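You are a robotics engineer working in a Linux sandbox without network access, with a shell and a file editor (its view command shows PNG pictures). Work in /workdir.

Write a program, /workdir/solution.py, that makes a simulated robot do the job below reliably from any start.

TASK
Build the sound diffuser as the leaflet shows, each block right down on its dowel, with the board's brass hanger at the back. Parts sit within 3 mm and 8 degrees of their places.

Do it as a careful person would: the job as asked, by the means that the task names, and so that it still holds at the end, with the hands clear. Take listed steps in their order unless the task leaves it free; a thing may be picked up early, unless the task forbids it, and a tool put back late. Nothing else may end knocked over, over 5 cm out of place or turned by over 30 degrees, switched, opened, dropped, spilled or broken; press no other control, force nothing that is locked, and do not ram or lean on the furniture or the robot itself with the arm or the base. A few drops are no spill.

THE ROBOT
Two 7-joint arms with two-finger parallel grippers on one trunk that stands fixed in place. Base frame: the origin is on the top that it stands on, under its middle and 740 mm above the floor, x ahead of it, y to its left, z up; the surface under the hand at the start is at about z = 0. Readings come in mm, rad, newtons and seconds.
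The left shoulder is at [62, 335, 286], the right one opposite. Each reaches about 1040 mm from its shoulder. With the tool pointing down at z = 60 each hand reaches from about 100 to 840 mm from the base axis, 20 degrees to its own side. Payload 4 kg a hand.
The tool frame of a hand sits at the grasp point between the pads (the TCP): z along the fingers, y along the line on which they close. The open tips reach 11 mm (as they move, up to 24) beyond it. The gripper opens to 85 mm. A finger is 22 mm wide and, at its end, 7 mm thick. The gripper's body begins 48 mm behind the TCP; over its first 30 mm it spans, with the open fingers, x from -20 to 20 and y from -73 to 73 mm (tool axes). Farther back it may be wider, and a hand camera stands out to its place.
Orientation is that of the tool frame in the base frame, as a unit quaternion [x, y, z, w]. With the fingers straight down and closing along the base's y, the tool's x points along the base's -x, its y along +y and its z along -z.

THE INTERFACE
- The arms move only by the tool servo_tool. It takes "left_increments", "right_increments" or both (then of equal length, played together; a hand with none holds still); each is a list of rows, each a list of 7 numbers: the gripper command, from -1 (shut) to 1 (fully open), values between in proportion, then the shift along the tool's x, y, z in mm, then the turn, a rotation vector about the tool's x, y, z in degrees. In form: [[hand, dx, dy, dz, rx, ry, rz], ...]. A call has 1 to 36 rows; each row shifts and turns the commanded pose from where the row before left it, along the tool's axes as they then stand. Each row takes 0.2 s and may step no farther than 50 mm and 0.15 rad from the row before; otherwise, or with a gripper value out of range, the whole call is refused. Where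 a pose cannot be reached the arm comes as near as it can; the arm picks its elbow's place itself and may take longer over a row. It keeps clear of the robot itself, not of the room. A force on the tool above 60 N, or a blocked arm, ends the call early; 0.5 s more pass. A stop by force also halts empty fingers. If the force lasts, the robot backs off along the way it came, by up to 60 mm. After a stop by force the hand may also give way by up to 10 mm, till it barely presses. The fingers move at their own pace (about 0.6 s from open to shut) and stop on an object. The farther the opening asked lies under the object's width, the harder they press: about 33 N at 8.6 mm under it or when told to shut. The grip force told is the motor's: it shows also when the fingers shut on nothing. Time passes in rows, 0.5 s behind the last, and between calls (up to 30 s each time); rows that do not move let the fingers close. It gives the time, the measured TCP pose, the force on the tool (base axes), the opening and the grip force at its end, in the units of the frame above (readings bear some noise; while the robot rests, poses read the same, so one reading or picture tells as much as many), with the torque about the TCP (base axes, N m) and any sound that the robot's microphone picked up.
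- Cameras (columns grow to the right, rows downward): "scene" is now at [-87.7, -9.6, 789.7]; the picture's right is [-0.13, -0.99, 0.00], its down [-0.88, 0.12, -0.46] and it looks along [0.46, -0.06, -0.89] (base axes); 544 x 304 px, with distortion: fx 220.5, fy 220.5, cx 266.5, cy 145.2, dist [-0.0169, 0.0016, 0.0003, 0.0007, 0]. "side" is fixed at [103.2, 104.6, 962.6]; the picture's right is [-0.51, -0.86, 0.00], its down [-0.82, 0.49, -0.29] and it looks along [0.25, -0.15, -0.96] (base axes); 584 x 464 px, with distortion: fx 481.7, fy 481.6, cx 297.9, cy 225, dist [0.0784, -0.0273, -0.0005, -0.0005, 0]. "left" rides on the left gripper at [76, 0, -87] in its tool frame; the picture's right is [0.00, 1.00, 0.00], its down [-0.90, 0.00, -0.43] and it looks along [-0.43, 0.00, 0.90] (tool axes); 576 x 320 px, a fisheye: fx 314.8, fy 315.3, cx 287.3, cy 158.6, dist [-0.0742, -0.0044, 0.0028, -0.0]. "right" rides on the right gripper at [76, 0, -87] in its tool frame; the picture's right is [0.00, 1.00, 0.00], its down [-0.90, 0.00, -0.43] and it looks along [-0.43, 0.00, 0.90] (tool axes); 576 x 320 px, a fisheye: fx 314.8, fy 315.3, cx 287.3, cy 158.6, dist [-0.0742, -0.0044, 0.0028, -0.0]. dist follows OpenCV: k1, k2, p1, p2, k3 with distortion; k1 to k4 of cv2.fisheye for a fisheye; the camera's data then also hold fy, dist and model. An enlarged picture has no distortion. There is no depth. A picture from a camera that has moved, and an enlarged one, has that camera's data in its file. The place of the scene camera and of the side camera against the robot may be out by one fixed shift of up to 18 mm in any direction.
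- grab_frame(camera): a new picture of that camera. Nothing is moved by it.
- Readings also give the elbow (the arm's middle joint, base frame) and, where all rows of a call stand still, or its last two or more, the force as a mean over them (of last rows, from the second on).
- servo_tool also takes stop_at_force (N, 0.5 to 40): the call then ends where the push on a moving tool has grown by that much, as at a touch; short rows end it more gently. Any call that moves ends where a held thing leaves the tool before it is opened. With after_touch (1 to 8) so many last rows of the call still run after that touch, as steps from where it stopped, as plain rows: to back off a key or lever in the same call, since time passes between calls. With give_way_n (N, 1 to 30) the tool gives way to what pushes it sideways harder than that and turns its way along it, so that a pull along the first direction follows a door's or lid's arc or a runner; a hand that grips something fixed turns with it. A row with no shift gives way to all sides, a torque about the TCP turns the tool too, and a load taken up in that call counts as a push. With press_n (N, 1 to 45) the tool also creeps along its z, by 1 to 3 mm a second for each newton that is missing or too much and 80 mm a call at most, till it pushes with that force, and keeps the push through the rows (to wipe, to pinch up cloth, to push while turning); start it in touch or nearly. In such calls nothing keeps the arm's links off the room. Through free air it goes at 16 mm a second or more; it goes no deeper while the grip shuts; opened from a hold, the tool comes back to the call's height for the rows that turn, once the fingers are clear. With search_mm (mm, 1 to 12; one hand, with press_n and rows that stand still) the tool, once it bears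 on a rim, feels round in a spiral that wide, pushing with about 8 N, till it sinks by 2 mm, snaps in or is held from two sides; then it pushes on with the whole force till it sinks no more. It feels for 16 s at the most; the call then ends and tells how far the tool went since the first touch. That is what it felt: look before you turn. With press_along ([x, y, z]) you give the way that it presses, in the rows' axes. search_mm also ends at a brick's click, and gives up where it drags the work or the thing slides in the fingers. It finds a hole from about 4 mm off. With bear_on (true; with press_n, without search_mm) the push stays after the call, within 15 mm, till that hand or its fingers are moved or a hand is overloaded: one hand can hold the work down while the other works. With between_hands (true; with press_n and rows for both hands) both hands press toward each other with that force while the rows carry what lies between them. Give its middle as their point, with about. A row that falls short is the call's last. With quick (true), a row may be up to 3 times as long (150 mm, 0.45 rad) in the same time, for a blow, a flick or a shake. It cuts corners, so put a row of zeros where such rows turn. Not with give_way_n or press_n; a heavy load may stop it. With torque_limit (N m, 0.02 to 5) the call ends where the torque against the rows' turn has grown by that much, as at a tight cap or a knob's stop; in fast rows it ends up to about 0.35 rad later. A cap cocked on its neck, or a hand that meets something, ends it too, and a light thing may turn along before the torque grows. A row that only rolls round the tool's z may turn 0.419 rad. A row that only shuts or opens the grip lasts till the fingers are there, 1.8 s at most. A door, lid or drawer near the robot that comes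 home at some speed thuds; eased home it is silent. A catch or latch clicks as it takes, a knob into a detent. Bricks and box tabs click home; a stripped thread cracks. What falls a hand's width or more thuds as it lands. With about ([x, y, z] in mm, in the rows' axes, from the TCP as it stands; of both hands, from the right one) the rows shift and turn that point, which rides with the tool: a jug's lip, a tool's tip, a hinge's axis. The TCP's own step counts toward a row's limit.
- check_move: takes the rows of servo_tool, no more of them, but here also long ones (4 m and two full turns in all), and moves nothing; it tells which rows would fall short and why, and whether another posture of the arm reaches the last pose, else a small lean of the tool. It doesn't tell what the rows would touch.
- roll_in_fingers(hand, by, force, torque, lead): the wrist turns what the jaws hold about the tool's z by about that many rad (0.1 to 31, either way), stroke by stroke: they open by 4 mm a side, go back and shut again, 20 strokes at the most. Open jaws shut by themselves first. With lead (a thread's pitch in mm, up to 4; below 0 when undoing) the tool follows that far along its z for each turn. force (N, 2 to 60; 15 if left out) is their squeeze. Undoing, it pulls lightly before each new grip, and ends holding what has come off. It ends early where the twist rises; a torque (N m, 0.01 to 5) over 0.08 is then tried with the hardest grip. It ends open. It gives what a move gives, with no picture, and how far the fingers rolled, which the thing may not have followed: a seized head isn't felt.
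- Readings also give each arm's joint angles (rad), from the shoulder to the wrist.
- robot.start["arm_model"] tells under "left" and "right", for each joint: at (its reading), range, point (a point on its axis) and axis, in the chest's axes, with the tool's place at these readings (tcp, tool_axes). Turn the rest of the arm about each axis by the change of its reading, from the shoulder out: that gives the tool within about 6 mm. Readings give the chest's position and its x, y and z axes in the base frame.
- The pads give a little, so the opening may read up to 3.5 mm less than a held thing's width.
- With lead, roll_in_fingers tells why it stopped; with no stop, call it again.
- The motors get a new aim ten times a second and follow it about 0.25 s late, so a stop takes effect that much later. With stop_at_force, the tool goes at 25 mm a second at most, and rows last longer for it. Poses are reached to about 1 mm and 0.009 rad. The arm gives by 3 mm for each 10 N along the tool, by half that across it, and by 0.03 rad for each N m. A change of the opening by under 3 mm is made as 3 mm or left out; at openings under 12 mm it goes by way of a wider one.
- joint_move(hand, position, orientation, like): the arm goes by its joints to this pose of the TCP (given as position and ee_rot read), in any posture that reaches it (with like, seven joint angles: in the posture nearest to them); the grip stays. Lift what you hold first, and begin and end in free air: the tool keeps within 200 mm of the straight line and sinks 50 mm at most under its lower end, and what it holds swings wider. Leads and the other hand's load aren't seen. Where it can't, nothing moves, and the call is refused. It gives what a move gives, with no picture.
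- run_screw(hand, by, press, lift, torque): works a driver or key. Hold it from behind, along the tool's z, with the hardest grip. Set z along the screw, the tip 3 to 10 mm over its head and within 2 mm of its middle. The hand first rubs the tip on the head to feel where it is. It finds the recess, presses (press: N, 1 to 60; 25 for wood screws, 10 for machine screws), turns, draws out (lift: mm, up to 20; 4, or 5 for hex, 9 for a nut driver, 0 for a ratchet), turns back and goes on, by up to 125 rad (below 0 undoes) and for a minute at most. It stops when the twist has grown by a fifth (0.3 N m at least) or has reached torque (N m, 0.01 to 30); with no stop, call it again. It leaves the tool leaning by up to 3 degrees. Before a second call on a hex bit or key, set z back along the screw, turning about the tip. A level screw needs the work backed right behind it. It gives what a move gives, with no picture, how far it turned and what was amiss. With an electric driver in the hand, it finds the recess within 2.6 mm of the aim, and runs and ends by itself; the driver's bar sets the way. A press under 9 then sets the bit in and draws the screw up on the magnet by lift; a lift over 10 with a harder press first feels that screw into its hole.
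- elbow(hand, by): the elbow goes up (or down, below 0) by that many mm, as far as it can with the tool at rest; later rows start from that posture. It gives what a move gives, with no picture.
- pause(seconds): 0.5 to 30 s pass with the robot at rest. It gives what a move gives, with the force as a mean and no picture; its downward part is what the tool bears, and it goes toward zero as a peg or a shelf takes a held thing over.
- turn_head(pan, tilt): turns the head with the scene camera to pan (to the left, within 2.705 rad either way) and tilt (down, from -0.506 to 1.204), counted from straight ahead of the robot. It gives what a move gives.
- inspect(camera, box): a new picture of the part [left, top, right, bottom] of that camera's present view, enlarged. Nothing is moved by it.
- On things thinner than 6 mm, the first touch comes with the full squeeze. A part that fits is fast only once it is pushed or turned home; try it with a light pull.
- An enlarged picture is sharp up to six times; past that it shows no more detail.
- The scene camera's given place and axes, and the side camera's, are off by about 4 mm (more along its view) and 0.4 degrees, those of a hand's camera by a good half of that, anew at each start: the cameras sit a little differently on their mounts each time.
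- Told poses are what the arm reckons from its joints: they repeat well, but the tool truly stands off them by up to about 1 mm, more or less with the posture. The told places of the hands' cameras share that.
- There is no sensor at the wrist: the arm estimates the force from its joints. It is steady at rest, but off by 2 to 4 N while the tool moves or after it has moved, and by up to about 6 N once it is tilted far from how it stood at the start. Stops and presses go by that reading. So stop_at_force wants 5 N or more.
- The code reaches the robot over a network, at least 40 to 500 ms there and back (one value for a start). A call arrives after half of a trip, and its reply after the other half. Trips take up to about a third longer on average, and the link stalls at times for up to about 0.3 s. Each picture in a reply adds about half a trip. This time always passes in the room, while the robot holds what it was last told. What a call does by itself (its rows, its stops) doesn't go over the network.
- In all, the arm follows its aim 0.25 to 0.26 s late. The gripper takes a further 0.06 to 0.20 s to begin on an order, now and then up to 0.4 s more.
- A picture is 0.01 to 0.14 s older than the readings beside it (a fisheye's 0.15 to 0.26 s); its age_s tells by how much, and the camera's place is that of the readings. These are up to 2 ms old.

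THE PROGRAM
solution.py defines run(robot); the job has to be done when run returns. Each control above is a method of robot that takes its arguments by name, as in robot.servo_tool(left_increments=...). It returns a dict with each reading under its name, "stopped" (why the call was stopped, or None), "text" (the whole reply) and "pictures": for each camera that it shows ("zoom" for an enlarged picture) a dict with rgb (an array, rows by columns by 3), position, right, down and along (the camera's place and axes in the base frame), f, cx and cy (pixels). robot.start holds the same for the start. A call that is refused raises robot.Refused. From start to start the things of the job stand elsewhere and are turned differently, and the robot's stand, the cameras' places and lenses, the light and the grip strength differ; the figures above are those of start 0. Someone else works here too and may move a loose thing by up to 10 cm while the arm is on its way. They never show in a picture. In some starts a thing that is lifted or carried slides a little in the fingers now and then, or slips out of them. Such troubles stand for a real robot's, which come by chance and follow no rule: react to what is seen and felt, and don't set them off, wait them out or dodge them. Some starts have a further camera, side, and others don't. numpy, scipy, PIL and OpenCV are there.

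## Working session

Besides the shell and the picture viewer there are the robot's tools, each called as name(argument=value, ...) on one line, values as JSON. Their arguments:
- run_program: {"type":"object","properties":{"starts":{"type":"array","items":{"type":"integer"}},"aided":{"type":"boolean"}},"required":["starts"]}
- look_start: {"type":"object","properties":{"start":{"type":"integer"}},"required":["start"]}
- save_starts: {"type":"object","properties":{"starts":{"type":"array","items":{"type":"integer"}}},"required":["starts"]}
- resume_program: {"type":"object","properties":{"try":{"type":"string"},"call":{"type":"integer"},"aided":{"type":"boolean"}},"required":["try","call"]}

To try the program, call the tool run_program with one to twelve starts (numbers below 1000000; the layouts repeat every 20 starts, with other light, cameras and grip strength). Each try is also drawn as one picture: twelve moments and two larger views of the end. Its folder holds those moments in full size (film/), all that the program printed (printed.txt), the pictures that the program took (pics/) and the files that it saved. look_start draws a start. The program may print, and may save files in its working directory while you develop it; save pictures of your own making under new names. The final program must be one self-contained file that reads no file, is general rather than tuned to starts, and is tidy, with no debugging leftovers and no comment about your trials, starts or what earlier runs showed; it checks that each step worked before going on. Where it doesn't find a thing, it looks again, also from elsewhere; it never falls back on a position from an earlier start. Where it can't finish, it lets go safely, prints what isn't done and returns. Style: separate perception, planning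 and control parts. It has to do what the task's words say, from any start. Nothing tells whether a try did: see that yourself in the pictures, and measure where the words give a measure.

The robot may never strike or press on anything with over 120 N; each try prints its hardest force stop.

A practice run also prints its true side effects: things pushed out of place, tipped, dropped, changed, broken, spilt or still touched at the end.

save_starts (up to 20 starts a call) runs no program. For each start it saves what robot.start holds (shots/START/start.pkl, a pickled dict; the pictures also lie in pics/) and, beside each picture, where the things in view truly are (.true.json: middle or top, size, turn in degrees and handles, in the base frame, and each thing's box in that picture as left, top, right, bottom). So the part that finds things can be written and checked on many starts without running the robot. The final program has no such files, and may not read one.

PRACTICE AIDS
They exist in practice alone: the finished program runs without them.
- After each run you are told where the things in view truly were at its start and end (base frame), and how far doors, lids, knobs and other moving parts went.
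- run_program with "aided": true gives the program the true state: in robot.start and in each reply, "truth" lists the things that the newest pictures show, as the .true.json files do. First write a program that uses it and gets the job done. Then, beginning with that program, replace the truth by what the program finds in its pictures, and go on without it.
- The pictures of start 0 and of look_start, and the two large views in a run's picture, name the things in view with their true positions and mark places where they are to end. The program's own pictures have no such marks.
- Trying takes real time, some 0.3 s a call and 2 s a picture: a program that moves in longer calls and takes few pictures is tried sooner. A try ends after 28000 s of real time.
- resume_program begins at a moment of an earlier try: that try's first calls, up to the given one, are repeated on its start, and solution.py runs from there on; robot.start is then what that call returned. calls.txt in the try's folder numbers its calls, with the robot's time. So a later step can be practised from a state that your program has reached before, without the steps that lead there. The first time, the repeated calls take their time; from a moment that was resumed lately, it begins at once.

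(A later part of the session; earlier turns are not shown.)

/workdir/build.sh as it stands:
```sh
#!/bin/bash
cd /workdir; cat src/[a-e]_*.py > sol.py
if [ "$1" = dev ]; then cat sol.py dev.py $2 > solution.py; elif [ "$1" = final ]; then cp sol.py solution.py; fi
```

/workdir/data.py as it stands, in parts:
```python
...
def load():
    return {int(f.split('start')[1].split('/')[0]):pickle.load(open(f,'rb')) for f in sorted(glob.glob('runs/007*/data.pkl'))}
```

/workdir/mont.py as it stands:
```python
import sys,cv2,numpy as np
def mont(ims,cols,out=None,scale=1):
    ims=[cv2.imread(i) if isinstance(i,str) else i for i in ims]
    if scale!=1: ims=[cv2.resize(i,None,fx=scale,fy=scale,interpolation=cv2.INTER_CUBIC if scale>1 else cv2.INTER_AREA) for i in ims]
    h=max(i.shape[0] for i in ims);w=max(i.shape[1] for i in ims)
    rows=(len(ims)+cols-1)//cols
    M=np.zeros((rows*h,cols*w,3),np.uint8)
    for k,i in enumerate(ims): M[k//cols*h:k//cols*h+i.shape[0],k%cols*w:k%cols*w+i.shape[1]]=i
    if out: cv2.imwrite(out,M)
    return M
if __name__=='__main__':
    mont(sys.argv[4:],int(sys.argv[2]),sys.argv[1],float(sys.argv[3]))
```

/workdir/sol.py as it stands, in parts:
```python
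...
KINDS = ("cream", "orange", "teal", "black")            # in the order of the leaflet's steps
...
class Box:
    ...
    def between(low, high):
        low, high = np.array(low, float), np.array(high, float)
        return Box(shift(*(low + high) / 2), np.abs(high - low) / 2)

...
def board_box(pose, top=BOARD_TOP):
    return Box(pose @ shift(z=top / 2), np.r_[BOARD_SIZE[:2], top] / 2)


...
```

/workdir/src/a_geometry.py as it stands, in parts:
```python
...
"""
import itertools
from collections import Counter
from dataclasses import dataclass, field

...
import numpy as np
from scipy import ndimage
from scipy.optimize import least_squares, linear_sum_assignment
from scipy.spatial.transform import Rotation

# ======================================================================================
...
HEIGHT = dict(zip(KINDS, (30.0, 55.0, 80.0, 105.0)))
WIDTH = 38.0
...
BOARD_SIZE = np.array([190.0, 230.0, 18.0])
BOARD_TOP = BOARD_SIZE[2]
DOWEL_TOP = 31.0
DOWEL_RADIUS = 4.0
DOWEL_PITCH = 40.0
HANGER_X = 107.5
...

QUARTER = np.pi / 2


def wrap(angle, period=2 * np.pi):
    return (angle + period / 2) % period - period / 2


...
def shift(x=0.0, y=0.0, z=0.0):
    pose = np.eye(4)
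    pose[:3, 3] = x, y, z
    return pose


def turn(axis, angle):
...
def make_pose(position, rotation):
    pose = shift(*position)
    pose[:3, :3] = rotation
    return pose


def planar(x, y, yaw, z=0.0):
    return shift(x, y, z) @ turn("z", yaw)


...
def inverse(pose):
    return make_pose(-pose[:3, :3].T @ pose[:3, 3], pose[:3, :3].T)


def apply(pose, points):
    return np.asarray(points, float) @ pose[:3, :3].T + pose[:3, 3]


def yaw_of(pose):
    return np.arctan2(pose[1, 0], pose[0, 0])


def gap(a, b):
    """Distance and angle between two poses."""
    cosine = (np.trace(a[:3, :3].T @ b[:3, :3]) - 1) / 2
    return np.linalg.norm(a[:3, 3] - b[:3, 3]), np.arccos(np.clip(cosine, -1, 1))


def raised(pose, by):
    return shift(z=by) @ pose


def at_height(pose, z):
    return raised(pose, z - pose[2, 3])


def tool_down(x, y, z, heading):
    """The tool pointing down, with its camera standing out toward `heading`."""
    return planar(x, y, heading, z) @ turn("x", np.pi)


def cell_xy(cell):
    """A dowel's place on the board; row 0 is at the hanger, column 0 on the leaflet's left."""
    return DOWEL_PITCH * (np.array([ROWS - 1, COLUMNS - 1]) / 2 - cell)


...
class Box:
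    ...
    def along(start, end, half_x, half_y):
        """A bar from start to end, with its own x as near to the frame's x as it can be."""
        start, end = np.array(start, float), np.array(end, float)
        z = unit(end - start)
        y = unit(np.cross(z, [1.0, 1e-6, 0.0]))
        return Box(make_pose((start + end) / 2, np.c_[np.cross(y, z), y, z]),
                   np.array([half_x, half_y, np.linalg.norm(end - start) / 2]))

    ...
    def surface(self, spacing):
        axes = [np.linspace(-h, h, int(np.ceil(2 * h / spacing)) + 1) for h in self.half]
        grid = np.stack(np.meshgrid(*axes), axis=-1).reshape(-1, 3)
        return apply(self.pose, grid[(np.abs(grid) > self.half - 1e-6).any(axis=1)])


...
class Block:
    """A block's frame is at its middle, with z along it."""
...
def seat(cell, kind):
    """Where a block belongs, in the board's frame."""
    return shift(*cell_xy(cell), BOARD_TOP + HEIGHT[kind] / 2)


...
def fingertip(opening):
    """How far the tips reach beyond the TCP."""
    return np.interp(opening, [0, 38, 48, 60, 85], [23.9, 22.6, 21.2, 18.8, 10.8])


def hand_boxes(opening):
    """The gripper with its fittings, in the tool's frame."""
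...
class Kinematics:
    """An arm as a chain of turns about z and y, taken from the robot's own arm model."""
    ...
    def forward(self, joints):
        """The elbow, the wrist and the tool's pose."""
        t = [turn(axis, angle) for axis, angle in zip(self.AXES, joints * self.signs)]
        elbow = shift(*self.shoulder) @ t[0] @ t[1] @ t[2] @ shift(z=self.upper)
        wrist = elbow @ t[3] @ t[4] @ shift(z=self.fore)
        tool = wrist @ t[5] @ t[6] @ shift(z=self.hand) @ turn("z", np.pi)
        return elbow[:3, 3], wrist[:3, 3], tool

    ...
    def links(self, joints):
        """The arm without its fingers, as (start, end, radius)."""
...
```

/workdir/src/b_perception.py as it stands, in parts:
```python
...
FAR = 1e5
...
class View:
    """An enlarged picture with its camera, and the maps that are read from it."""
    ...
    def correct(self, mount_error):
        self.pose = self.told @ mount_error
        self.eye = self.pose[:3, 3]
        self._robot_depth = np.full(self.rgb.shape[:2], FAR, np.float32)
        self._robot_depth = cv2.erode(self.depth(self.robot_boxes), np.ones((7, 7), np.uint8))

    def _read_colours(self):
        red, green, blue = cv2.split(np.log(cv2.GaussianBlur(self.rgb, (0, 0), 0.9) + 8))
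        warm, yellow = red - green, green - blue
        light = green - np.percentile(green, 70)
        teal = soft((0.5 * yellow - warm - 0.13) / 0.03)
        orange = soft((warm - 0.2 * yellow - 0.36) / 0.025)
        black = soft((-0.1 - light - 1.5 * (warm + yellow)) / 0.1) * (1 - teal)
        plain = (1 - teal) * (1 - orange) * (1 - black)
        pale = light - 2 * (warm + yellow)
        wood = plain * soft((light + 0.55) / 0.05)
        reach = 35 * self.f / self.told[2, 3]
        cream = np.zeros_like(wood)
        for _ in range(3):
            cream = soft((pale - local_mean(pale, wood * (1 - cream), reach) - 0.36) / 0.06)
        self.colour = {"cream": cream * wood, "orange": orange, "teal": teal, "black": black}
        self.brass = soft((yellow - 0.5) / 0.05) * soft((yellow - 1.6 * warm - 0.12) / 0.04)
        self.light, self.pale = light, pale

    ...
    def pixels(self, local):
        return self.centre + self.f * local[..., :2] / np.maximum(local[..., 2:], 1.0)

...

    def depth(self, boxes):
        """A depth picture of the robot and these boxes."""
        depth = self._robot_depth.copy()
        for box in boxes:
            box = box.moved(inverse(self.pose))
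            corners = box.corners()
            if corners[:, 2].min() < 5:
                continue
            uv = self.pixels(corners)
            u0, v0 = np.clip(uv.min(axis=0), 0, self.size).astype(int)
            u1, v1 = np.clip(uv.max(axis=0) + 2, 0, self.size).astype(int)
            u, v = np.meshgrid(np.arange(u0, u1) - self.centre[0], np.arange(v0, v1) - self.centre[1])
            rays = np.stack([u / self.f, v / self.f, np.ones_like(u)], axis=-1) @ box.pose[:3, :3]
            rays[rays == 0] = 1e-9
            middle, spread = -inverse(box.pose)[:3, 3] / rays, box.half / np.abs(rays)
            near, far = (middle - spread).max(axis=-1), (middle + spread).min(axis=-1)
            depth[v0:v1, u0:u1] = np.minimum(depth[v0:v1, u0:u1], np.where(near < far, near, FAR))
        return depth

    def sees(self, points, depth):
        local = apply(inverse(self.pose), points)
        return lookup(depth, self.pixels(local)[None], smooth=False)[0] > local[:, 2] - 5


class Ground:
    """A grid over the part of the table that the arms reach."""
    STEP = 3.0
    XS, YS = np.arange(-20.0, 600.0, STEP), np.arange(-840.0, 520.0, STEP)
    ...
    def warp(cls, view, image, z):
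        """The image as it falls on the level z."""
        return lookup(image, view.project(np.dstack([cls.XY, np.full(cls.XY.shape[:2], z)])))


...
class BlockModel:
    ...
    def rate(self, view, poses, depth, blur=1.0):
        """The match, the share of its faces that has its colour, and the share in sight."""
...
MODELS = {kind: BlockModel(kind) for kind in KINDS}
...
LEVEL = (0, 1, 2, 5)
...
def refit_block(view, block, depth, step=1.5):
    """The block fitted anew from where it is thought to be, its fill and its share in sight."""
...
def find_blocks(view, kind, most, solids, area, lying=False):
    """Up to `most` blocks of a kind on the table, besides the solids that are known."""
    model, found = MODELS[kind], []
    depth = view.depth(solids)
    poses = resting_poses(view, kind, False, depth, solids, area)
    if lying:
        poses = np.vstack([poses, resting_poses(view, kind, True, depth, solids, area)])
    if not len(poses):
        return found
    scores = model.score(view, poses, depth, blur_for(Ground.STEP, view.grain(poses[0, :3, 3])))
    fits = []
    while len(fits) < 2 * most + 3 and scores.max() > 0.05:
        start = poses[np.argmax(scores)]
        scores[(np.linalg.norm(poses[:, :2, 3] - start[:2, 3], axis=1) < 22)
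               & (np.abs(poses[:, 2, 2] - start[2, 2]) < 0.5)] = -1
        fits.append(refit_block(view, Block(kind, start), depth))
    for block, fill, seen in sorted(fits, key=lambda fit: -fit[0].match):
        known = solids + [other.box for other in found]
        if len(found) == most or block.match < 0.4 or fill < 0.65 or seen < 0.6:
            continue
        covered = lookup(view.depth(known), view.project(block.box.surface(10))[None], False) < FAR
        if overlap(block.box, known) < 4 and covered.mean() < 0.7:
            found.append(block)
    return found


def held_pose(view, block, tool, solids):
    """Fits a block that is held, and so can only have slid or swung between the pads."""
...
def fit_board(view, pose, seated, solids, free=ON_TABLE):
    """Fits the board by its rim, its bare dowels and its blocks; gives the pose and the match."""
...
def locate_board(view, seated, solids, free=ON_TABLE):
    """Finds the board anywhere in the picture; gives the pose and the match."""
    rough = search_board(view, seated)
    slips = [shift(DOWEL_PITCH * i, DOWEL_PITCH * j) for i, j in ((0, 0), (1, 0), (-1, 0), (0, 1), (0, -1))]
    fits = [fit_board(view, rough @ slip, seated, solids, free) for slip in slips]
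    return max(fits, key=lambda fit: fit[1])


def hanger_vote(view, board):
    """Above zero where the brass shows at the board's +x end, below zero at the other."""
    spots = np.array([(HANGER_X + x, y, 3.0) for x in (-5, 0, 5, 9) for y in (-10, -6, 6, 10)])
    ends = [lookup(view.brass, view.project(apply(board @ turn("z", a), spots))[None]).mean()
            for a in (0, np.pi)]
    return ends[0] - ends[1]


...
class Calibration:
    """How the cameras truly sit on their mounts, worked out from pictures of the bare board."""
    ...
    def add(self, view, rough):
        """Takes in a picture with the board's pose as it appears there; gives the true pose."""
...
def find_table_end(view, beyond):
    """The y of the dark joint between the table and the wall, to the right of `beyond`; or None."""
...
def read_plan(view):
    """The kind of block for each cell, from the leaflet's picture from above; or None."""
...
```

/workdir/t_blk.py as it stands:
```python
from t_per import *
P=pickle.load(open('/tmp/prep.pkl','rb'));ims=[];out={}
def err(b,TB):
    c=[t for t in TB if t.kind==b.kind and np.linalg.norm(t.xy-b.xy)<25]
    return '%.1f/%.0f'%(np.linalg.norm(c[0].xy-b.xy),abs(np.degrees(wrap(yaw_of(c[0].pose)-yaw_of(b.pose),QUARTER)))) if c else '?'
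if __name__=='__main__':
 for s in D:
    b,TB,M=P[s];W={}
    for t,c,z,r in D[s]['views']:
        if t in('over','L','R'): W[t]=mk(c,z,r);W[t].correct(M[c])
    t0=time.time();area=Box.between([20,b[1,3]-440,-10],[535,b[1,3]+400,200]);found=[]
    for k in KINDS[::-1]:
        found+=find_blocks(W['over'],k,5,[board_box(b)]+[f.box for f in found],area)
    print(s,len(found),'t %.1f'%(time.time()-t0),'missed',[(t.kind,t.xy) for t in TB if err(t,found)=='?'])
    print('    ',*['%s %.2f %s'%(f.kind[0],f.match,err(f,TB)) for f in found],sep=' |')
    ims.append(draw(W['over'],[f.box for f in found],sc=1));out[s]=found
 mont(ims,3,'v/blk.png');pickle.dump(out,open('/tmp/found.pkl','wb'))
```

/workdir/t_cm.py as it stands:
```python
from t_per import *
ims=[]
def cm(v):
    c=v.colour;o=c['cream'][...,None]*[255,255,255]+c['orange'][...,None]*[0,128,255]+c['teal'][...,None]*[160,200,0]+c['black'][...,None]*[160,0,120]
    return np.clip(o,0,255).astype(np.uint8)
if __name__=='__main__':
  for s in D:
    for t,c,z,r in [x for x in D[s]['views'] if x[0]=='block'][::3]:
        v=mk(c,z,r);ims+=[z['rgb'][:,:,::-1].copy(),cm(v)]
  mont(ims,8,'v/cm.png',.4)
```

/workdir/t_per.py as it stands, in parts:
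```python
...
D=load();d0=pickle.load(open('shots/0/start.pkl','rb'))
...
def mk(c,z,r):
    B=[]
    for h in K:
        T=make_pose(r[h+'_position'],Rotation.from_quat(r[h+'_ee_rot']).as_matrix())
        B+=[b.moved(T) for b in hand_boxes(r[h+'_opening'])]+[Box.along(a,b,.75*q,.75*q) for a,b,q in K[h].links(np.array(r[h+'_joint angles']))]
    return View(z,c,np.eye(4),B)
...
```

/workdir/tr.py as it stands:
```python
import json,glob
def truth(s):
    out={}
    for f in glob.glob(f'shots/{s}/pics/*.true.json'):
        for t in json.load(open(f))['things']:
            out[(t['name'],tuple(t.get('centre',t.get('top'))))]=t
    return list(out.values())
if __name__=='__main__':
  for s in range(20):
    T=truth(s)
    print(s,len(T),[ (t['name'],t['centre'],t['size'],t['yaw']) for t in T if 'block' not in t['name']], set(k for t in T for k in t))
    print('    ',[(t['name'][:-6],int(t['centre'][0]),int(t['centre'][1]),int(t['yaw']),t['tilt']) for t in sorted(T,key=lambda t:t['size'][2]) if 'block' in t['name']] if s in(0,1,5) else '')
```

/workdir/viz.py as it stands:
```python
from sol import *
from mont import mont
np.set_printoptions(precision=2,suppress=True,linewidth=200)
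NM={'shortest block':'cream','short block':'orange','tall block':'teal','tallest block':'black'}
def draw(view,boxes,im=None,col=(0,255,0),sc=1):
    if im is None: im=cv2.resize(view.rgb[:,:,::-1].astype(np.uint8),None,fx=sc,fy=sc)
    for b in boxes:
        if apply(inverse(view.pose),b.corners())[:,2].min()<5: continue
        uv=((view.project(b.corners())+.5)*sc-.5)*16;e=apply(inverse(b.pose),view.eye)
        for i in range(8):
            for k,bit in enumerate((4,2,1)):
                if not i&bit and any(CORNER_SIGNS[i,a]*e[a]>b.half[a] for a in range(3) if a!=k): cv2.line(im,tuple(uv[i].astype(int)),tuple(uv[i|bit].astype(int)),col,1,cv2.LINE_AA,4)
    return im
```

```bash
cd /workdir && sed -i 's/pale = light - 2 \* (warm + yellow)/pale = light + 1.7 * warm - 3.8 * yellow/; s/reach) - 0.36) \/ 0.06)/reach) - 0.3) \/ 0.05)/; s/self.light, self.pale = light, pale/self.light = light/' src/b_perception.py && ./build.sh && python t_blk.py | grep missed && python t_cm.py && cat > t_ref.py <<'E'
from t_blk import *
F=pickle.load(open('/tmp/found.pkl','rb'));ims=[]
for s in D:
  b,TB,M=P[s];area=Box.between([20,b[1,3]-440,-10],[535,b[1,3]+400,200])
  for t,c,z,r in D[s]['views']:
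    if t!='block': continue
    t0=time.time();v=mk(c,z,r);v.correct(M[c]);found=[]
    for k in KINDS[::-1]: found+=find_blocks(v,k,5,[board_box(b)]+[f.box for f in found],area)
    print(s,c[0],'t %.1f'%(time.time()-t0),*['%s %.2f %s'%(f.kind[0],f.match,err(f,TB) if err(f,TB)!='?' else '~'+err(f,F[s])) for f in found],sep='|')
    if any(err(f,TB+F[s])=='?' or float(err(f,TB+F[s]).split('/')[0])>4 for f in found): ims.append(draw(v,[f.box for f in found]))
mont(ims[:12],4,'v/ref.png',.7)
E
python t_ref.py
```

```text
18 20 t 1.2 missed []
20 20 t 1.1 missed []
22 18 t 1.2 missed [('cream', array([ 226., -455.]))]
25 20 t 1.2 missed []
26 19 t 1.2 missed []
28 20 t 1.1 missed []
3 20 t 1.2 missed []
30 14 t 1.0 missed [('cream', array([ 138., -405.])), ('orange', array([ 299., -578.])), ('cream', array([ 104., -492.]))]
31 19 t 1.3 missed []
36 20 t 1.3 missed []
18|l|t 0.3|o 0.78 1.2/1|c 0.69 0.3/4|c 0.58 0.6/2
18|l|t 0.5|b 0.77 0.8/1|b 0.77 1.7/0|t 0.75 1.6/0|t 0.74 1.0/0|o 0.80 1.5/1|o 0.72 1.8/1|c 0.67 1.3/2
18|l|t 0.5|b 0.74 0.8/0|b 0.62 0.0/1|t 0.87 0.4/1|t 0.87 0.7/0
18|r|t 0.4|t 0.76 0.4/1|o 0.73 0.4/1|o 0.69 0.2/2|c 0.70 0.7/3|c 0.69 0.8/1
18|r|t 0.7|b 0.62 0.7/1|t 0.71 0.6/0|t 0.65 ~1.2/1|o 0.81 0.7/1|o 0.76 ~0.2/1|c 0.75 0.4/1
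18|r|t 0.5|b 0.68 ~2.1/2|b 0.64 0.8/0|b 0.48 0.5/1|t 0.81 ~0.5/2
20|l|t 0.2|o 0.80 0.3/0|o 0.69 0.1/1
20|l|t 0.4|b 0.71 1.5/0|t 0.70 1.0/3|o 0.75 1.3/0|o 0.57 1.1/3|c 0.75 0.9/1
20|l|t 0.4|b 0.81 1.7/1|t 0.81 0.8/1
20|r|t 0.6|t 0.75 0.6/1|t 0.73 ~2.4/4|o 0.76 0.7/0|o 0.67 0.4/0|o 0.67 ~2.1/6|c 0.72 0.6/1|c 0.69 0.1/0
20|r|t 0.5|t 0.78 1.2/1|t 0.66 ~1.7/3|o 0.73 0.9/0|c 0.75 1.1/0
20|r|t 0.5|b 0.77 0.4/0|t 0.80 0.7/0|t 0.79 ~2.0/4|o 0.79 0.9/0|o 0.77 0.7/0
22|l|t 0.3|c 0.72 2.1/1|c 0.68 0.3/3
22|l|t 0.4|b 0.67 1.6/1|t 0.77 0.3/0|t 0.73 1.4/1|o 0.73 1.2/1|c 0.80 1.6/2
22|l|t 0.5|b 0.65 1.2/0|b 0.59 1.0/1|t 0.83 1.4/0|o 0.42 23.7/10|c 0.53 7.7/0
22|r|t 0.5|t 0.80 0.5/0|t 0.78 ~1.0/1|t 0.70 ~1.1/2|o 0.78 1.2/0|o 0.74 1.4/0|o 0.65 ~0.9/2|c 0.76 ~?|c 0.74 0.7/1
22|r|t 0.6|b 0.67 2.1/1|b 0.54 1.1/1|t 0.82 ~1.1/1|o 0.56 2.0/0
22|r|t 0.6|b 0.72 ~1.2/3|b 0.69 1.2/0|b 0.68 0.7/0|t 0.76 ~2.0/0|t 0.75 0.5/1|o 0.76 ~2.0/3|o 0.44 ~?
25|l|t 0.3|o 0.75 1.0/1|o 0.74 0.9/0|c 0.75 1.3/0|c 0.64 0.5/1
25|l|t 0.5|b 0.64 1.5/1|b 0.57 0.7/0|t 0.79 0.4/1|t 0.68 1.3/1|o 0.78 0.2/1
25|l|t 0.4|b 0.71 0.8/0|t 0.83 0.6/0
25|r|t 0.5|t 0.71 0.4/1|t 0.69 ~1.4/1|o 0.75 0.2/1|c 0.76 1.7/2|c 0.76 ~1.4/4|c 0.68 1.2/1
25|r|t 0.7|b 0.67 1.5/0|b 0.57 0.8/1|t 0.78 1.0/0|t 0.78 ~2.0/3|o 0.74 1.3/1|o 0.73 1.3/1|c 0.66 1.1/1
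25|r|t 0.5|b 0.57 1.2/0|b 0.57 1.4/2|t 0.75 ~2.1/2|o 0.57 ~1.8/1
26|l|t 0.3|o 0.74 1.5/1|c 0.69 1.1/0|c 0.64 0.8/2
26|l|t 0.5|b 0.78 1.1/1|b 0.77 1.2/0|t 0.78 0.6/0|t 0.75 0.3/0|c 0.75 0.8/2|c 0.75 2.2/0
26|l|t 0.5|b 0.75 1.7/1|b 0.60 1.5/1|t 0.86 1.4/1|o 0.65 1.8/0|c 0.77 0.6/0|c 0.73 2.2/3
26|r|t 0.5|t 0.75 ~1.2/1|t 0.73 1.5/1|t 0.73 ~0.3/2|o 0.68 1.1/0|o 0.67 1.7/2|c 0.77 ~?|c 0.75 1.6/1
26|r|t 0.5|b 0.63 0.8/1|t 0.77 ~1.1/1
26|r|t 0.5|b 0.63 1.6/0|b 0.58 1.1/0|t 0.79 ~0.9/3|t 0.75 ~1.1/2|t 0.73 1.0/2
28|l|t 0.3|o 0.77 2.2/1|o 0.72 1.8/1|c 0.67 1.4/0|c 0.67 1.5/1
28|l|t 0.5|b 0.79 1.1/0|t 0.78 1.4/1|t 0.70 1.1/1|o 0.79 1.4/1|c 0.68 1.2/2
28|l|t 0.4|b 0.74 1.2/1|b 0.54 1.4/1|t 0.82 0.9/0
28|r|t 0.5|t 0.74 0.8/0|t 0.69 ~0.4/1|t 0.66 ~0.8/4|o 0.73 0.7/1|o 0.70 ~1.1/3|c 0.71 1.0/1
28|r|t 0.6|b 0.62 1.4/0|t 0.79 ~0.7/0|t 0.72 1.2/0
28|r|t 0.4|b 0.74 0.1/2|b 0.64 0.2/0|t 0.83 ~1.0/3|t 0.74 ~0.3/1
3|l|t 0.3|t 0.76 1.5/0|t 0.75 1.9/0|o 0.70 1.5/2|c 0.61 0.9/0
3|l|t 0.5|b 0.75 2.1/0|b 0.71 2.2/0|t 0.79 2.4/1|t 0.70 2.5/2|c 0.68 1.8/2
3|l|t 0.5|b 0.66 0.7/3|b 0.60 1.7/1|t 0.85 2.6/1|t 0.77 2.4/3
3|r|t 0.5|t 0.74 0.4/0|o 0.72 0.4/0|c 0.72 0.7/0
3|r|t 0.6|b 0.70 0.8/0|b 0.46 ~2.3/1|t 0.79 0.9/0|o 0.74 1.4/0|o 0.74 ~1.7/0|c 0.77 0.5/2|c 0.60 0.8/2
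3|r|t 0.6|b 0.66 1.2/0|b 0.61 1.1/0|t 0.84 1.4/1|t 0.64 ~0.2/2
30|l|t 0.3|o 0.70 3.0/1|o 0.68 2.7/1|c 0.72 1.3/1|c 0.70 2.1/2
30|l|t 0.5|b 0.74 3.6/1|b 0.71 3.3/0|t 0.72 3.4/1|t 0.66 3.3/1|o 0.75 3.5/0|c 0.73 2.5/1
30|l|t 0.4|b 0.72 2.3/1|b 0.69 2.9/1|o 0.75 1.7/3
30|r|t 0.5|t 0.76 0.8/0|t 0.75 ~0.7/2|o 0.73 0.6/0|o 0.66 1.1/1|c 0.63 1.4/2
30|r|t 0.6|b 0.77 0.3/0|b 0.69 0.9/0|t 0.78 ~0.7/2|t 0.75 0.5/0|o 0.80 1.4/1|o 0.73 0.5/1
30|r|t 0.5|b 0.74 ~?|b 0.72 1.4/0|b 0.62 1.0/0|t 0.87 ~1.5/3|t 0.79 ~2.1/3|o 0.77 1.5/2|o 0.76 ~?
31|l|t 0.3|o 0.72 0.2/1|o 0.72 0.7/0|c 0.70 1.4/0
31|l|t 0.5|b 0.71 1.7/1|b 0.69 1.0/0|t 0.80 1.3/0|t 0.76 1.1/0|o 0.77 1.6/0|c 0.79 2.8/0
31|l|t 0.4|b 0.61 0.8/1|b 0.57 1.4/2|t 0.82 0.9/0|o 0.74 1.2/1|c 0.73 1.2/4
31|r|t 0.6|t 0.71 0.7/0|t 0.52 ~1.2/1|t 0.42 ~0.8/1|o 0.67 0.6/1|o 0.65 0.5/1|c 0.78 1.1/0|c 0.68 ~?
31|r|t 0.7|b 0.69 1.5/1|b 0.68 0.2/0|t 0.74 0.5/0|t 0.42 ~11.7/2|o 0.76 ~1.1/1|o 0.73 1.3/0|o 0.72 0.7/0|c 0.77 1.9/0|c 0.71 ~?
31|r|t 0.7|b 0.72 1.2/0|b 0.59 0.6/1|t 0.81 ~1.0/0|t 0.79 1.1/1|o 0.78 ~1.1/0|o 0.75 1.2/1|c 0.65 ~?
36|l|t 0.5|b 0.64 0.6/1|t 0.77 1.6/1|t 0.69 0.5/1|o 0.80 1.4/4|o 0.74 1.7/0|c 0.71 1.8/1
36|l|t 0.5|b 0.65 1.7/1|t 0.73 1.5/0|o 0.77 1.9/1|c 0.78 1.7/0
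36|l|t 0.4|b 0.74 2.0/1|b 0.65 2.2/0|t 0.82 2.3/0
36|r|t 0.5|t 0.81 0.7/1|t 0.73 ~1.7/2|o 0.69 ~1.6/2|o 0.63 1.7/0|c 0.80 ~1.9/1|c 0.78 1.4/1|c 0.70 0.8/2
36|r|t 0.7|b 0.64 0.6/0|t 0.69 1.0/1|t 0.67 ~0.5/0|t 0.66 ~2.5/2|o 0.79 0.7/1|o 0.74 1.4/2|o 0.74 ~1.1/3|c 0.78 0.7/0|c 0.74 1.5/3
36|r|t 0.6|b 0.58 ~0.6/5|b 0.57 1.4/1|t 0.77 ~1.0/2|t 0.73 0.7/1
```

View /workdir/v/ref.png

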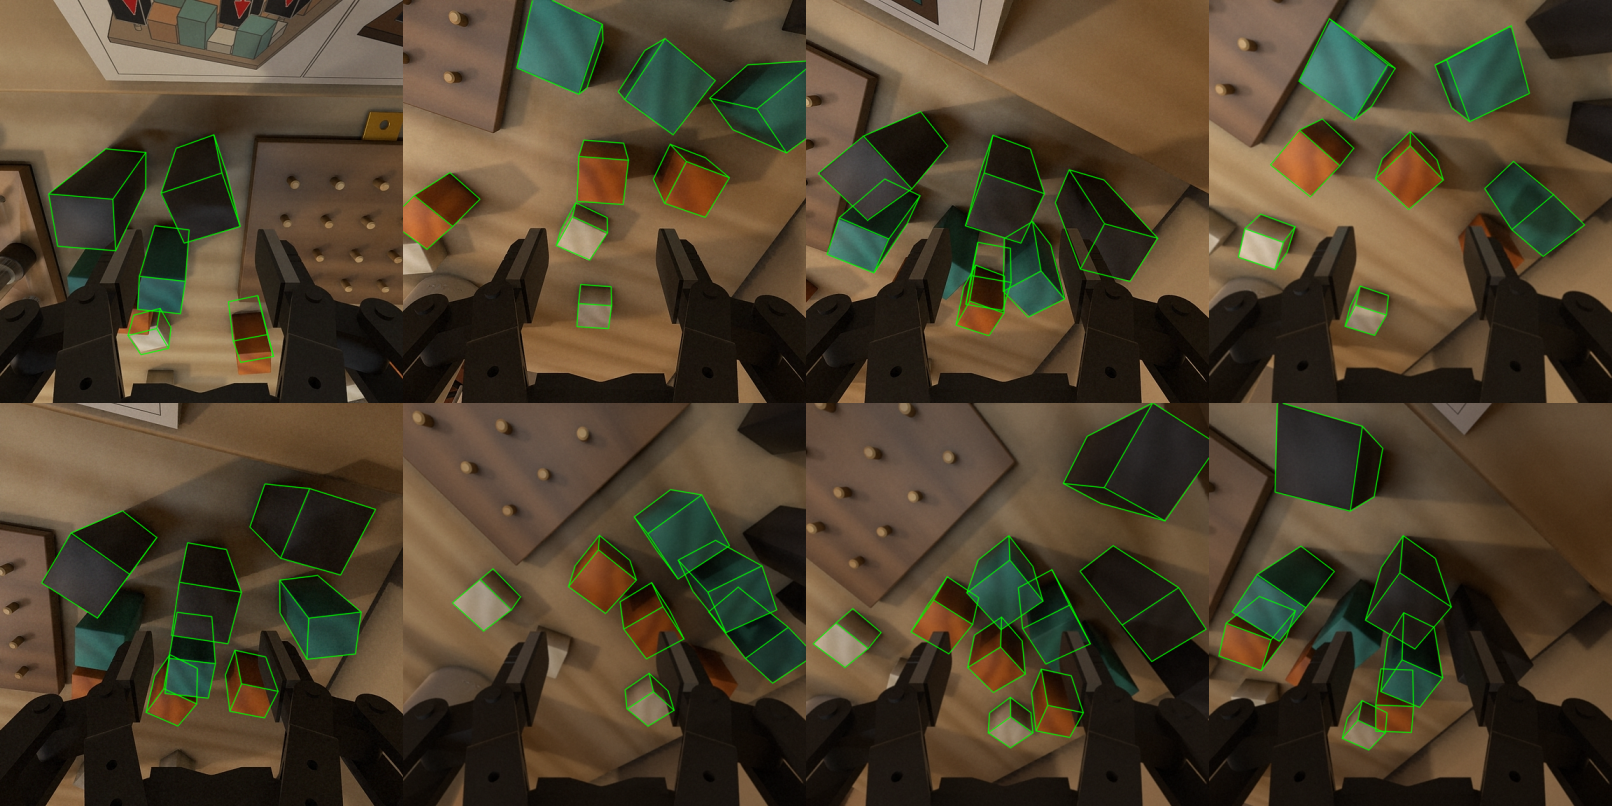

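```bash
cd /workdir && python -c "
import pickle,numpy as np
d=pickle.load(open('shots/0/start.pkl','rb'));print(d.keys());print(d['arm_model']['left']['range'])
"; ls runs/007_start20 runs/007_start20/film; cat runs/007_start20/log.txt; cat runs/005_start12/calls.txt | head -20; grep -h -i -E "stopp|search|sank|touch" runs/005_start12/printed.txt | cut -c1-400 | head -8; python mont.py v/f.png 2 1 $(ls runs/007_start20/film/* | sed -n '4p;9p')
```

```text
dict_keys(['stopped', 'text', 'time_s', 'left_position', 'left_ee_rot', 'left_ft_force', 'left_torque', 'left_opening', 'left_finger_force', 'left_joint angles', 'left_elbow', 'right_position', 'right_ee_rot', 'right_ft_force', 'right_torque', 'right_opening', 'right_finger_force', 'right_joint angles', 'right_elbow', 'chest position', 'chest axes', 'head pan, tilt', 'pictures', 'arm_model'])
[[-3.05433, 3.05433], [-2.19911, 2.19911], [-3.05433, 3.05433], [0.03491, 2.53073], [-3.05433, 3.05433], [-2.04204, 2.04204], [-3.05433, 3.05433]]
runs/007_start20:
calls.txt
data.pkl
film
film.png
log.txt
pics
printed.txt
solution.py

runs/007_start20/film:
00_0s.png
01_7s.png
02_7s.png
03_16s.png
04_21s.png
05_27s.png
06_27s.png
07_32s.png
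08_40s.png
09_45s.png
10_51s.png
11_55s.png
[0.183, 0.442, -0.503, 1.578, 0.225, 1.18, 2.409] [0.438, 0.562, 0.99, 1.459, -0.471, 1.372, -2.567] [532.7, -402.1, 264.9]
left 3.3 [370. 400. 420.] [-0.5  0.5  0.1] dq 0.015 None
right 6.6 [ 380. -300.  420.] [ 0.1  0.4 -0.4] dq 0.105 None
left 10.9 [321. -21. 190.] [-0.2  0.  -0.4] dq 0.079 None
left 16.1 [321. -21. 130.] [-0.2 -0.4 -0.5] dq 0.014 None
left 21.3 [321. -21. 160.] [ 0.5  0.  -0.2] dq 0.014 None
left 24.7 [253. 141. 160.] [ 0.3  0.  -0.1] dq 0.016 None
left 27.0 [387. 253. 160.] [ 0.3 -0.3  0. ] dq 0.006 None
left 29.3 [496.  74. 160.] [-0.5 -0.6 -0.2] dq 0.003 None
left 32.1 [370. 400. 420.] [0.1 0.3 0. ] dq 0.056 None
right 34.9 [321. -21. 190.] [-0.2  0.4 -0.4] dq 0.007 None
right 40.1 [321. -21. 130.] [0.2 0.1 0. ] dq 0.035 None
right 45.3 [321. -21. 160.] [-0.2 -0.2  0.1] dq 0.035 None
right 48.3 [ 315. -201.  160.] [0.1 0.1 0. ] dq 0.031 None
right 49.9 [ 423. -197.  160.] [ 0.4 -0.2 -0.5] dq 0.021 None
right 51.4 [ 455. -278.  160.] [ 0.2 -0.1  0.3] dq 0.018 None
right 54.6 [ 380. -300.  420.] [ 0.2 -0.2  0.7] dq 0.009 None
real 82.72601556777954
1 5.2 s servo_tool
2 6.6 s servo_tool
3 6.8 s inspect
4 8.4 s servo_tool
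5 9.3 s servo_tool
6 9.5 s inspect
7 11.4 s servo_tool
8 14.1 s servo_tool
9 16.2 s servo_tool
10 17.5 s servo_tool
11 17.6 s inspect
12 18.6 s servo_tool
13 19.5 s servo_tool
14 21.3 s servo_tool
15 22.2 s servo_tool
16 23.1 s servo_tool
17 24.0 s servo_tool
18 25.8 s servo_tool
19 26.7 s servo_tool
20 27.6 s servo_tool
search t 105.3 p [423.1 -23.7 125.9] err [ -3.64  -2.3  -16.1 ] dpsi -0.11 tilt [ 0.08 -0.08] F [0.0, -0.5, 0.6] open 38.1 34.5 q [0.49, 0.703, -0.466, 1.546, 0.36, 0.979, 0.545] stopped in row 6 (left hand): it sank and bears again, or is held from two sides; the commanded pose is now the measured one
      ['the left tool went since the first touch: [-2.8, -2.0, -13.2]', 'stopped in row 6 (left hand): it sank and bears again, or is held from two sides; the commanded pose is now the measured one']
{'stopped': None, 'text': 'every row is in reach', 'every row is in reach': '', 'pictures': {}}
```

View /workdir/v/f.png

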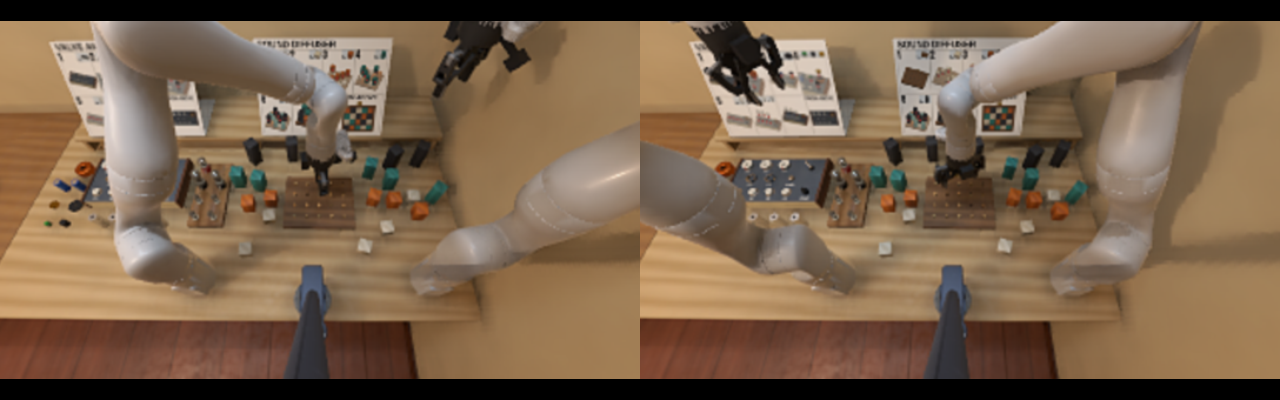

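```bash
cd /workdir && python - <<'E'
s=open('src/b_perception.py').read()
a=s.index('    def depth(self, boxes):');b=s.index('    def sees(')
s=s[:a]+'''    def depth(self, boxes):
        """A depth picture of the robot and these boxes."""
        depth = self._robot_depth.copy()
        for box in boxes:
            key = box.pose.tobytes() + box.half.tobytes()
            if key not in self._patches:
                self._patches[key] = self._render(box.moved(inverse(self.pose)))
            window, patch = self._patches[key]
            depth[window] = np.minimum(depth[window], patch)
        return depth

    def _render(self, box):
        points = box.corners()
        if points[:, 2].min() < 5:
            points = box.surface(25)
            points = points[points[:, 2] > 5]
        uv = self.pixels(points) if len(points) else np.full((1, 2), -FAR)
        u0, v0 = np.clip(uv.min(axis=0), 0, self.size).astype(int)
        u1, v1 = np.clip(uv.max(axis=0) + 2, 0, self.size).astype(int)
        u, v = np.meshgrid(np.arange(u0, u1) - self.centre[0], np.arange(v0, v1) - self.centre[1])
        rays = np.stack([u / self.f, v / self.f, np.ones_like(u)], axis=-1) @ box.pose[:3, :3]
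        rays[rays == 0] = 1e-9
        middle, spread = -inverse(box.pose)[:3, 3] / rays, box.half / np.abs(rays)
        near, far = (middle - spread).max(axis=-1), (middle + spread).min(axis=-1)
        return np.s_[v0:v1, u0:u1], np.where((0 < near) & (near < far), near, FAR).astype(np.float32)

'''+s[b:]
s=s.replace('''        self.eye = self.pose[:3, 3]
''','''        self.eye = self.pose[:3, 3]
        self._patches = {}
''')
s=s.replace("block.match < 0.4 or fill < 0.65","block.match < 0.47 or fill < 0.65")
s=s.rstrip('\n')+'''


class Site:
    """What is known of the board, the blocks and the room around them."""

    def __init__(self):
        self.board = None
        self.plan = {}                  # cell -> kind
        self.seated = {}                # cell -> kind
        self.loose = []
        self.wall = None                # the y at which the table ends on the right
        self.low, self.high = np.full(2, FAR), np.full(2, -FAR)     # the patch that the parts cover
        self.unseen = np.ones(Ground.XY.shape[:2], bool)

    def open_cells(self, kind):
        return [cell for cell in CELLS if self.plan[cell] == kind and cell not in self.seated]

    def blocks(self, kind):
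        return [block for block in self.loose if block.kind == kind]

    def lacking(self, kind):
        return max(len(self.open_cells(kind)) - len(self.blocks(kind)), 0)

    def board_solids(self):
        return [board_box(self.board)] + [Block(kind, self.board @ seat(cell, kind)).box
                                          for cell, kind in self.seated.items()]

    def loose_solids(self, but=None):
        return [block.box for block in self.loose if block is not but]

    def solids(self, but=None):
        return self.board_solids() + self.loose_solids(but)

    def dowels(self):
        half = np.array([DOWEL_RADIUS, DOWEL_RADIUS, DOWEL_TOP / 2])
        return [Box(self.board @ shift(*cell_xy(cell), half[2]), half)
                for cell in CELLS if cell not in self.seated]

    def right_end(self):
        return self.low[1] - 25 if self.wall is None else self.wall

    def area(self):
        """Where blocks are looked for."""
        y = self.board[1, 3]
        return Box.between([20, y - 480 if self.wall is None else self.wall, -10], [560, y + 420, 200])

    def take_in(self, view):
        """Refits the loose blocks in sight, forgets those that are gone and adds new ones."""
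        for block in list(self.loose):
            self.refit(view, block)
        for kind in reversed(KINDS):
            if self.open_cells(kind):
                for block in find_blocks(view, kind, self.lacking(kind) + 1, self.solids(), self.area()):
                    if self.lacking(kind) or block.match > 0.62:
                        self.loose.append(block)
        corners = np.vstack([board_box(self.board).corners()]
                            + [block.box.corners() for block in self.loose if block.match > 0.5])
        self.low = np.minimum(self.low, corners[:, :2].min(axis=0))
        self.high = np.maximum(self.high, corners[:, :2].max(axis=0))
        clear = Ground.warp(view, (view.depth(self.loose_solids()) >= FAR).astype(np.float32), 30)
        self.unseen &= cv2.erode(clear, np.ones((15, 15), np.uint8)) < 0.5

    def refit(self, view, block):
        """Updates or forgets one loose block; tells whether the picture shows it where it was."""
        depth = view.depth(self.solids(but=block))
        if MODELS[block.kind].rate(view, block.pose[None], depth)[2, 0] < 0.5:
            return False
        fit, fill, seen = refit_block(view, block, depth)
        outline_match = fit.match + 0.5 * (1 - fill)
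        if outline_match > 0.45 and fill > (0.25 if block.kind == "cream" else 0.7):
            moved = gap(fit.pose, block.pose)[0] > 4 and fit.match > 0.6 and seen > 0.8
            if moved or fit.grain < 1.2 * block.grain:
                block.pose, block.match, block.grain = fit.pose, fit.match, fit.grain
            return True
        if seen > 0.75 and fit.match < 0.3:
            self.loose.remove(block)
        return False


'''
open('src/b_perception.py','w').write(s)
s=open('src/a_geometry.py').read().rstrip('\n')+'\n\n\n'
open('src/a_geometry.py','w').write(s)
E
cat > src/c_planning.py <<'E'
# ======================================================================================
# Planning
# ======================================================================================

GRIP_DEPTH = 19.5           # how far the tips reach down a block: they clear one that is a size shorter
PAD_MIDDLE = 8.0            # from the tip to the middle of the part of the pad that holds
HOVER = 165.0               # a height of the TCP at which the empty hand clears every block
CARRY_GAP = 16.0            # between a load and the tallest thing that it may pass over
RELEASE_OPENING = 47.0
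BOARD_OPENING = 60.0
BOARD_GRIP_Z = 40.5
LEANS = np.radians([[0], [10], [20], [30], [40]]) * [1, -1]
TRUNK = Box.between([-110, -40, 0], [45, 40, 330])
MAST = Box.between([-140, -50, 330], [-30, 50, 850])
TABLE = Box.between([-500, -1500, -100], [1500, 1500, 0])


@functools.lru_cache(maxsize=None)
def hand_points(opening):
    return np.vstack([box.surface(6 if box.pose[2, 3] > -20 else 12) for box in hand_boxes(opening)])


def link_points(links):
    """The arm as a string of balls."""
    balls = [np.linspace(np.r_[start, radius], np.r_[end, radius], 8) for start, end, radius in links]
    return np.hsplit(np.vstack(balls), [3])


def nearest(points, boxes, radius=0.0, within=40.0):
    """The smallest distance from points or balls to the boxes, up to `within`."""
    middle = points.mean(axis=0)
    reach = np.linalg.norm(points - middle, axis=1).max() + np.max(radius) + within
    return min([within] + [(box.distance(points) - np.ravel(radius)).min()
                           for box in boxes if box.distance(middle) < reach])


def grasp_pose(kind, quarter, lean, depth=GRIP_DEPTH):
    """The tool in a block's frame, holding its upper end and leaning about the line of closing."""
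    sunk = max(depth - PAD_MIDDLE * np.cos(lean) - 11 * abs(np.sin(lean)), 7.0)
    return (tool_down(0, 0, HEIGHT[kind] / 2 - sunk, quarter * QUARTER) @ turn("y", lean)
            @ shift(z=PAD_MIDDLE - fingertip(WIDTH)))


@dataclass
class Transfer:
    """One arm takes a block and sets it down."""
    cost: float
    side: str
    block: Block
    grasp: np.ndarray           # the tool in the block's frame
    opening: float
    cell: tuple                 # None for a place on the table
    goal: np.ndarray            # the block at the end; in the board's frame if it goes to a cell


class Planner:
    """Chooses grasps, places and ways by what the arms reach and by the room that they leave."""

    def __init__(self, site, kinematics):
        self.site = site
        self.kinematics = kinematics

    def polar(self, side, radius, azimuth, z, roll):
        """The tool pointing down, placed as seen from the arm's shoulder."""
        x, y = self.kinematics[side].shoulder[:2] + radius * np.array([np.cos(azimuth), np.sin(azimuth)])
        return tool_down(x, y, z, azimuth + roll)

    def bearing(self, side, xy):
        x, y = xy - self.kinematics[side].shoulder[:2]
        return np.hypot(x, y), np.arctan2(y, x)

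    def roll(self, side, tool):
        return np.clip(wrap(yaw_of(tool) - self.bearing(side, tool[:2, 3])[1]), -2.9, 2.9)

    def parking(self, side, roll=0.0):
        """High up and as far out to the arm's own side as the wall allows."""
        radius, outward = 320.0, 0.25 if side == "left" else 0.1
        if side == "right" and self.site.loose:
            room = self.site.right_end() + 150 - self.kinematics[side].shoulder[1]
            outward = np.arcsin(np.clip(room / radius, -0.85, 0.1))
        return self.polar(side, radius, outward, 420.0, roll)

    def fixed_solids(self):
        walls = [] if self.site.wall is None else [self.beyond(self.site.wall)]
        return [TABLE, TRUNK, MAST] + walls

    @staticmethod
    def beyond(y):
        return Box.between([-500, y - 500, -100], [1500, y, 1500])

    def surroundings(self):
        """The space round the parts' patch, which other things and the leaning leaflet may fill."""
        if not self.site.loose:
            return []
        back, left = self.site.high + 15
        return [Box.between([back, -1500, 0], [1500, 1500, 80]),
                Box.between([0, -1500, 0], [500, 1500, 700]).moved(shift(back, 0, 80) @ turn("y", 0.5)),
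                Box.between([120, left, 0], [1500, 1500, 125]), self.beyond(self.site.right_end())]

    def clearances(self, side, joints, points, solids):
        """The room that an arm has from known things, and from those that may be there."""
        kinematics, other = self.kinematics[side], OTHER[side]
        hand = apply(kinematics.forward(joints)[2], points)
        arm, radii = link_points(kinematics.links(joints)[2:])
        idle = self.kinematics[other]
        idle_arm, idle_radii = link_points(idle.links(idle.posture(self.parking(other))))
        between_arms = (cdist(arm, idle_arm) - radii - idle_radii.T).min() - 20
        foot, foot_radii = link_points(kinematics.links(joints)[:2])
        own_foot = (cdist(hand[::3], foot) - foot_radii.T).min() - 10
        solids = solids + self.fixed_solids()
        known = min(nearest(hand, solids), nearest(arm, solids, radii) - 5, between_arms, own_foot)
        return known, min(nearest(hand, self.surroundings()), nearest(arm[8:], self.surroundings(), radii[8:]))

    def pose_cost(self, side, tool, opening, solids, rise):
        """How awkward it is to stand at a pose and to rise from it; infinite where it can't be done."""
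        low, high = (self.kinematics[side].posture(raised(tool, z), margin=0.08) for z in (0, rise))
        if low is None or high is None or min(abs(low[5]), abs(high[5])) < 0.2:
            return np.inf
        known, doubtful = self.clearances(side, low, hand_points(opening), solids)
        above = self.clearances(side, high, hand_points(opening), [])[0]
        if known < 1.5 or above < 8:
            return np.inf
        return 24 / min(known, 12) - 2 + 0.1 * max(12 - doubtful, 0) + 0.1 * max(25 - above, 0)

    def carry_height(self):
        """How high the underside of a load travels."""
        tops = [box.corners()[:, 2].max() for box in self.site.solids()]
        return max(tops + [max(HEIGHT.values())]) + CARRY_GAP

    def transfers(self, blocks, goals, grasps, joints):
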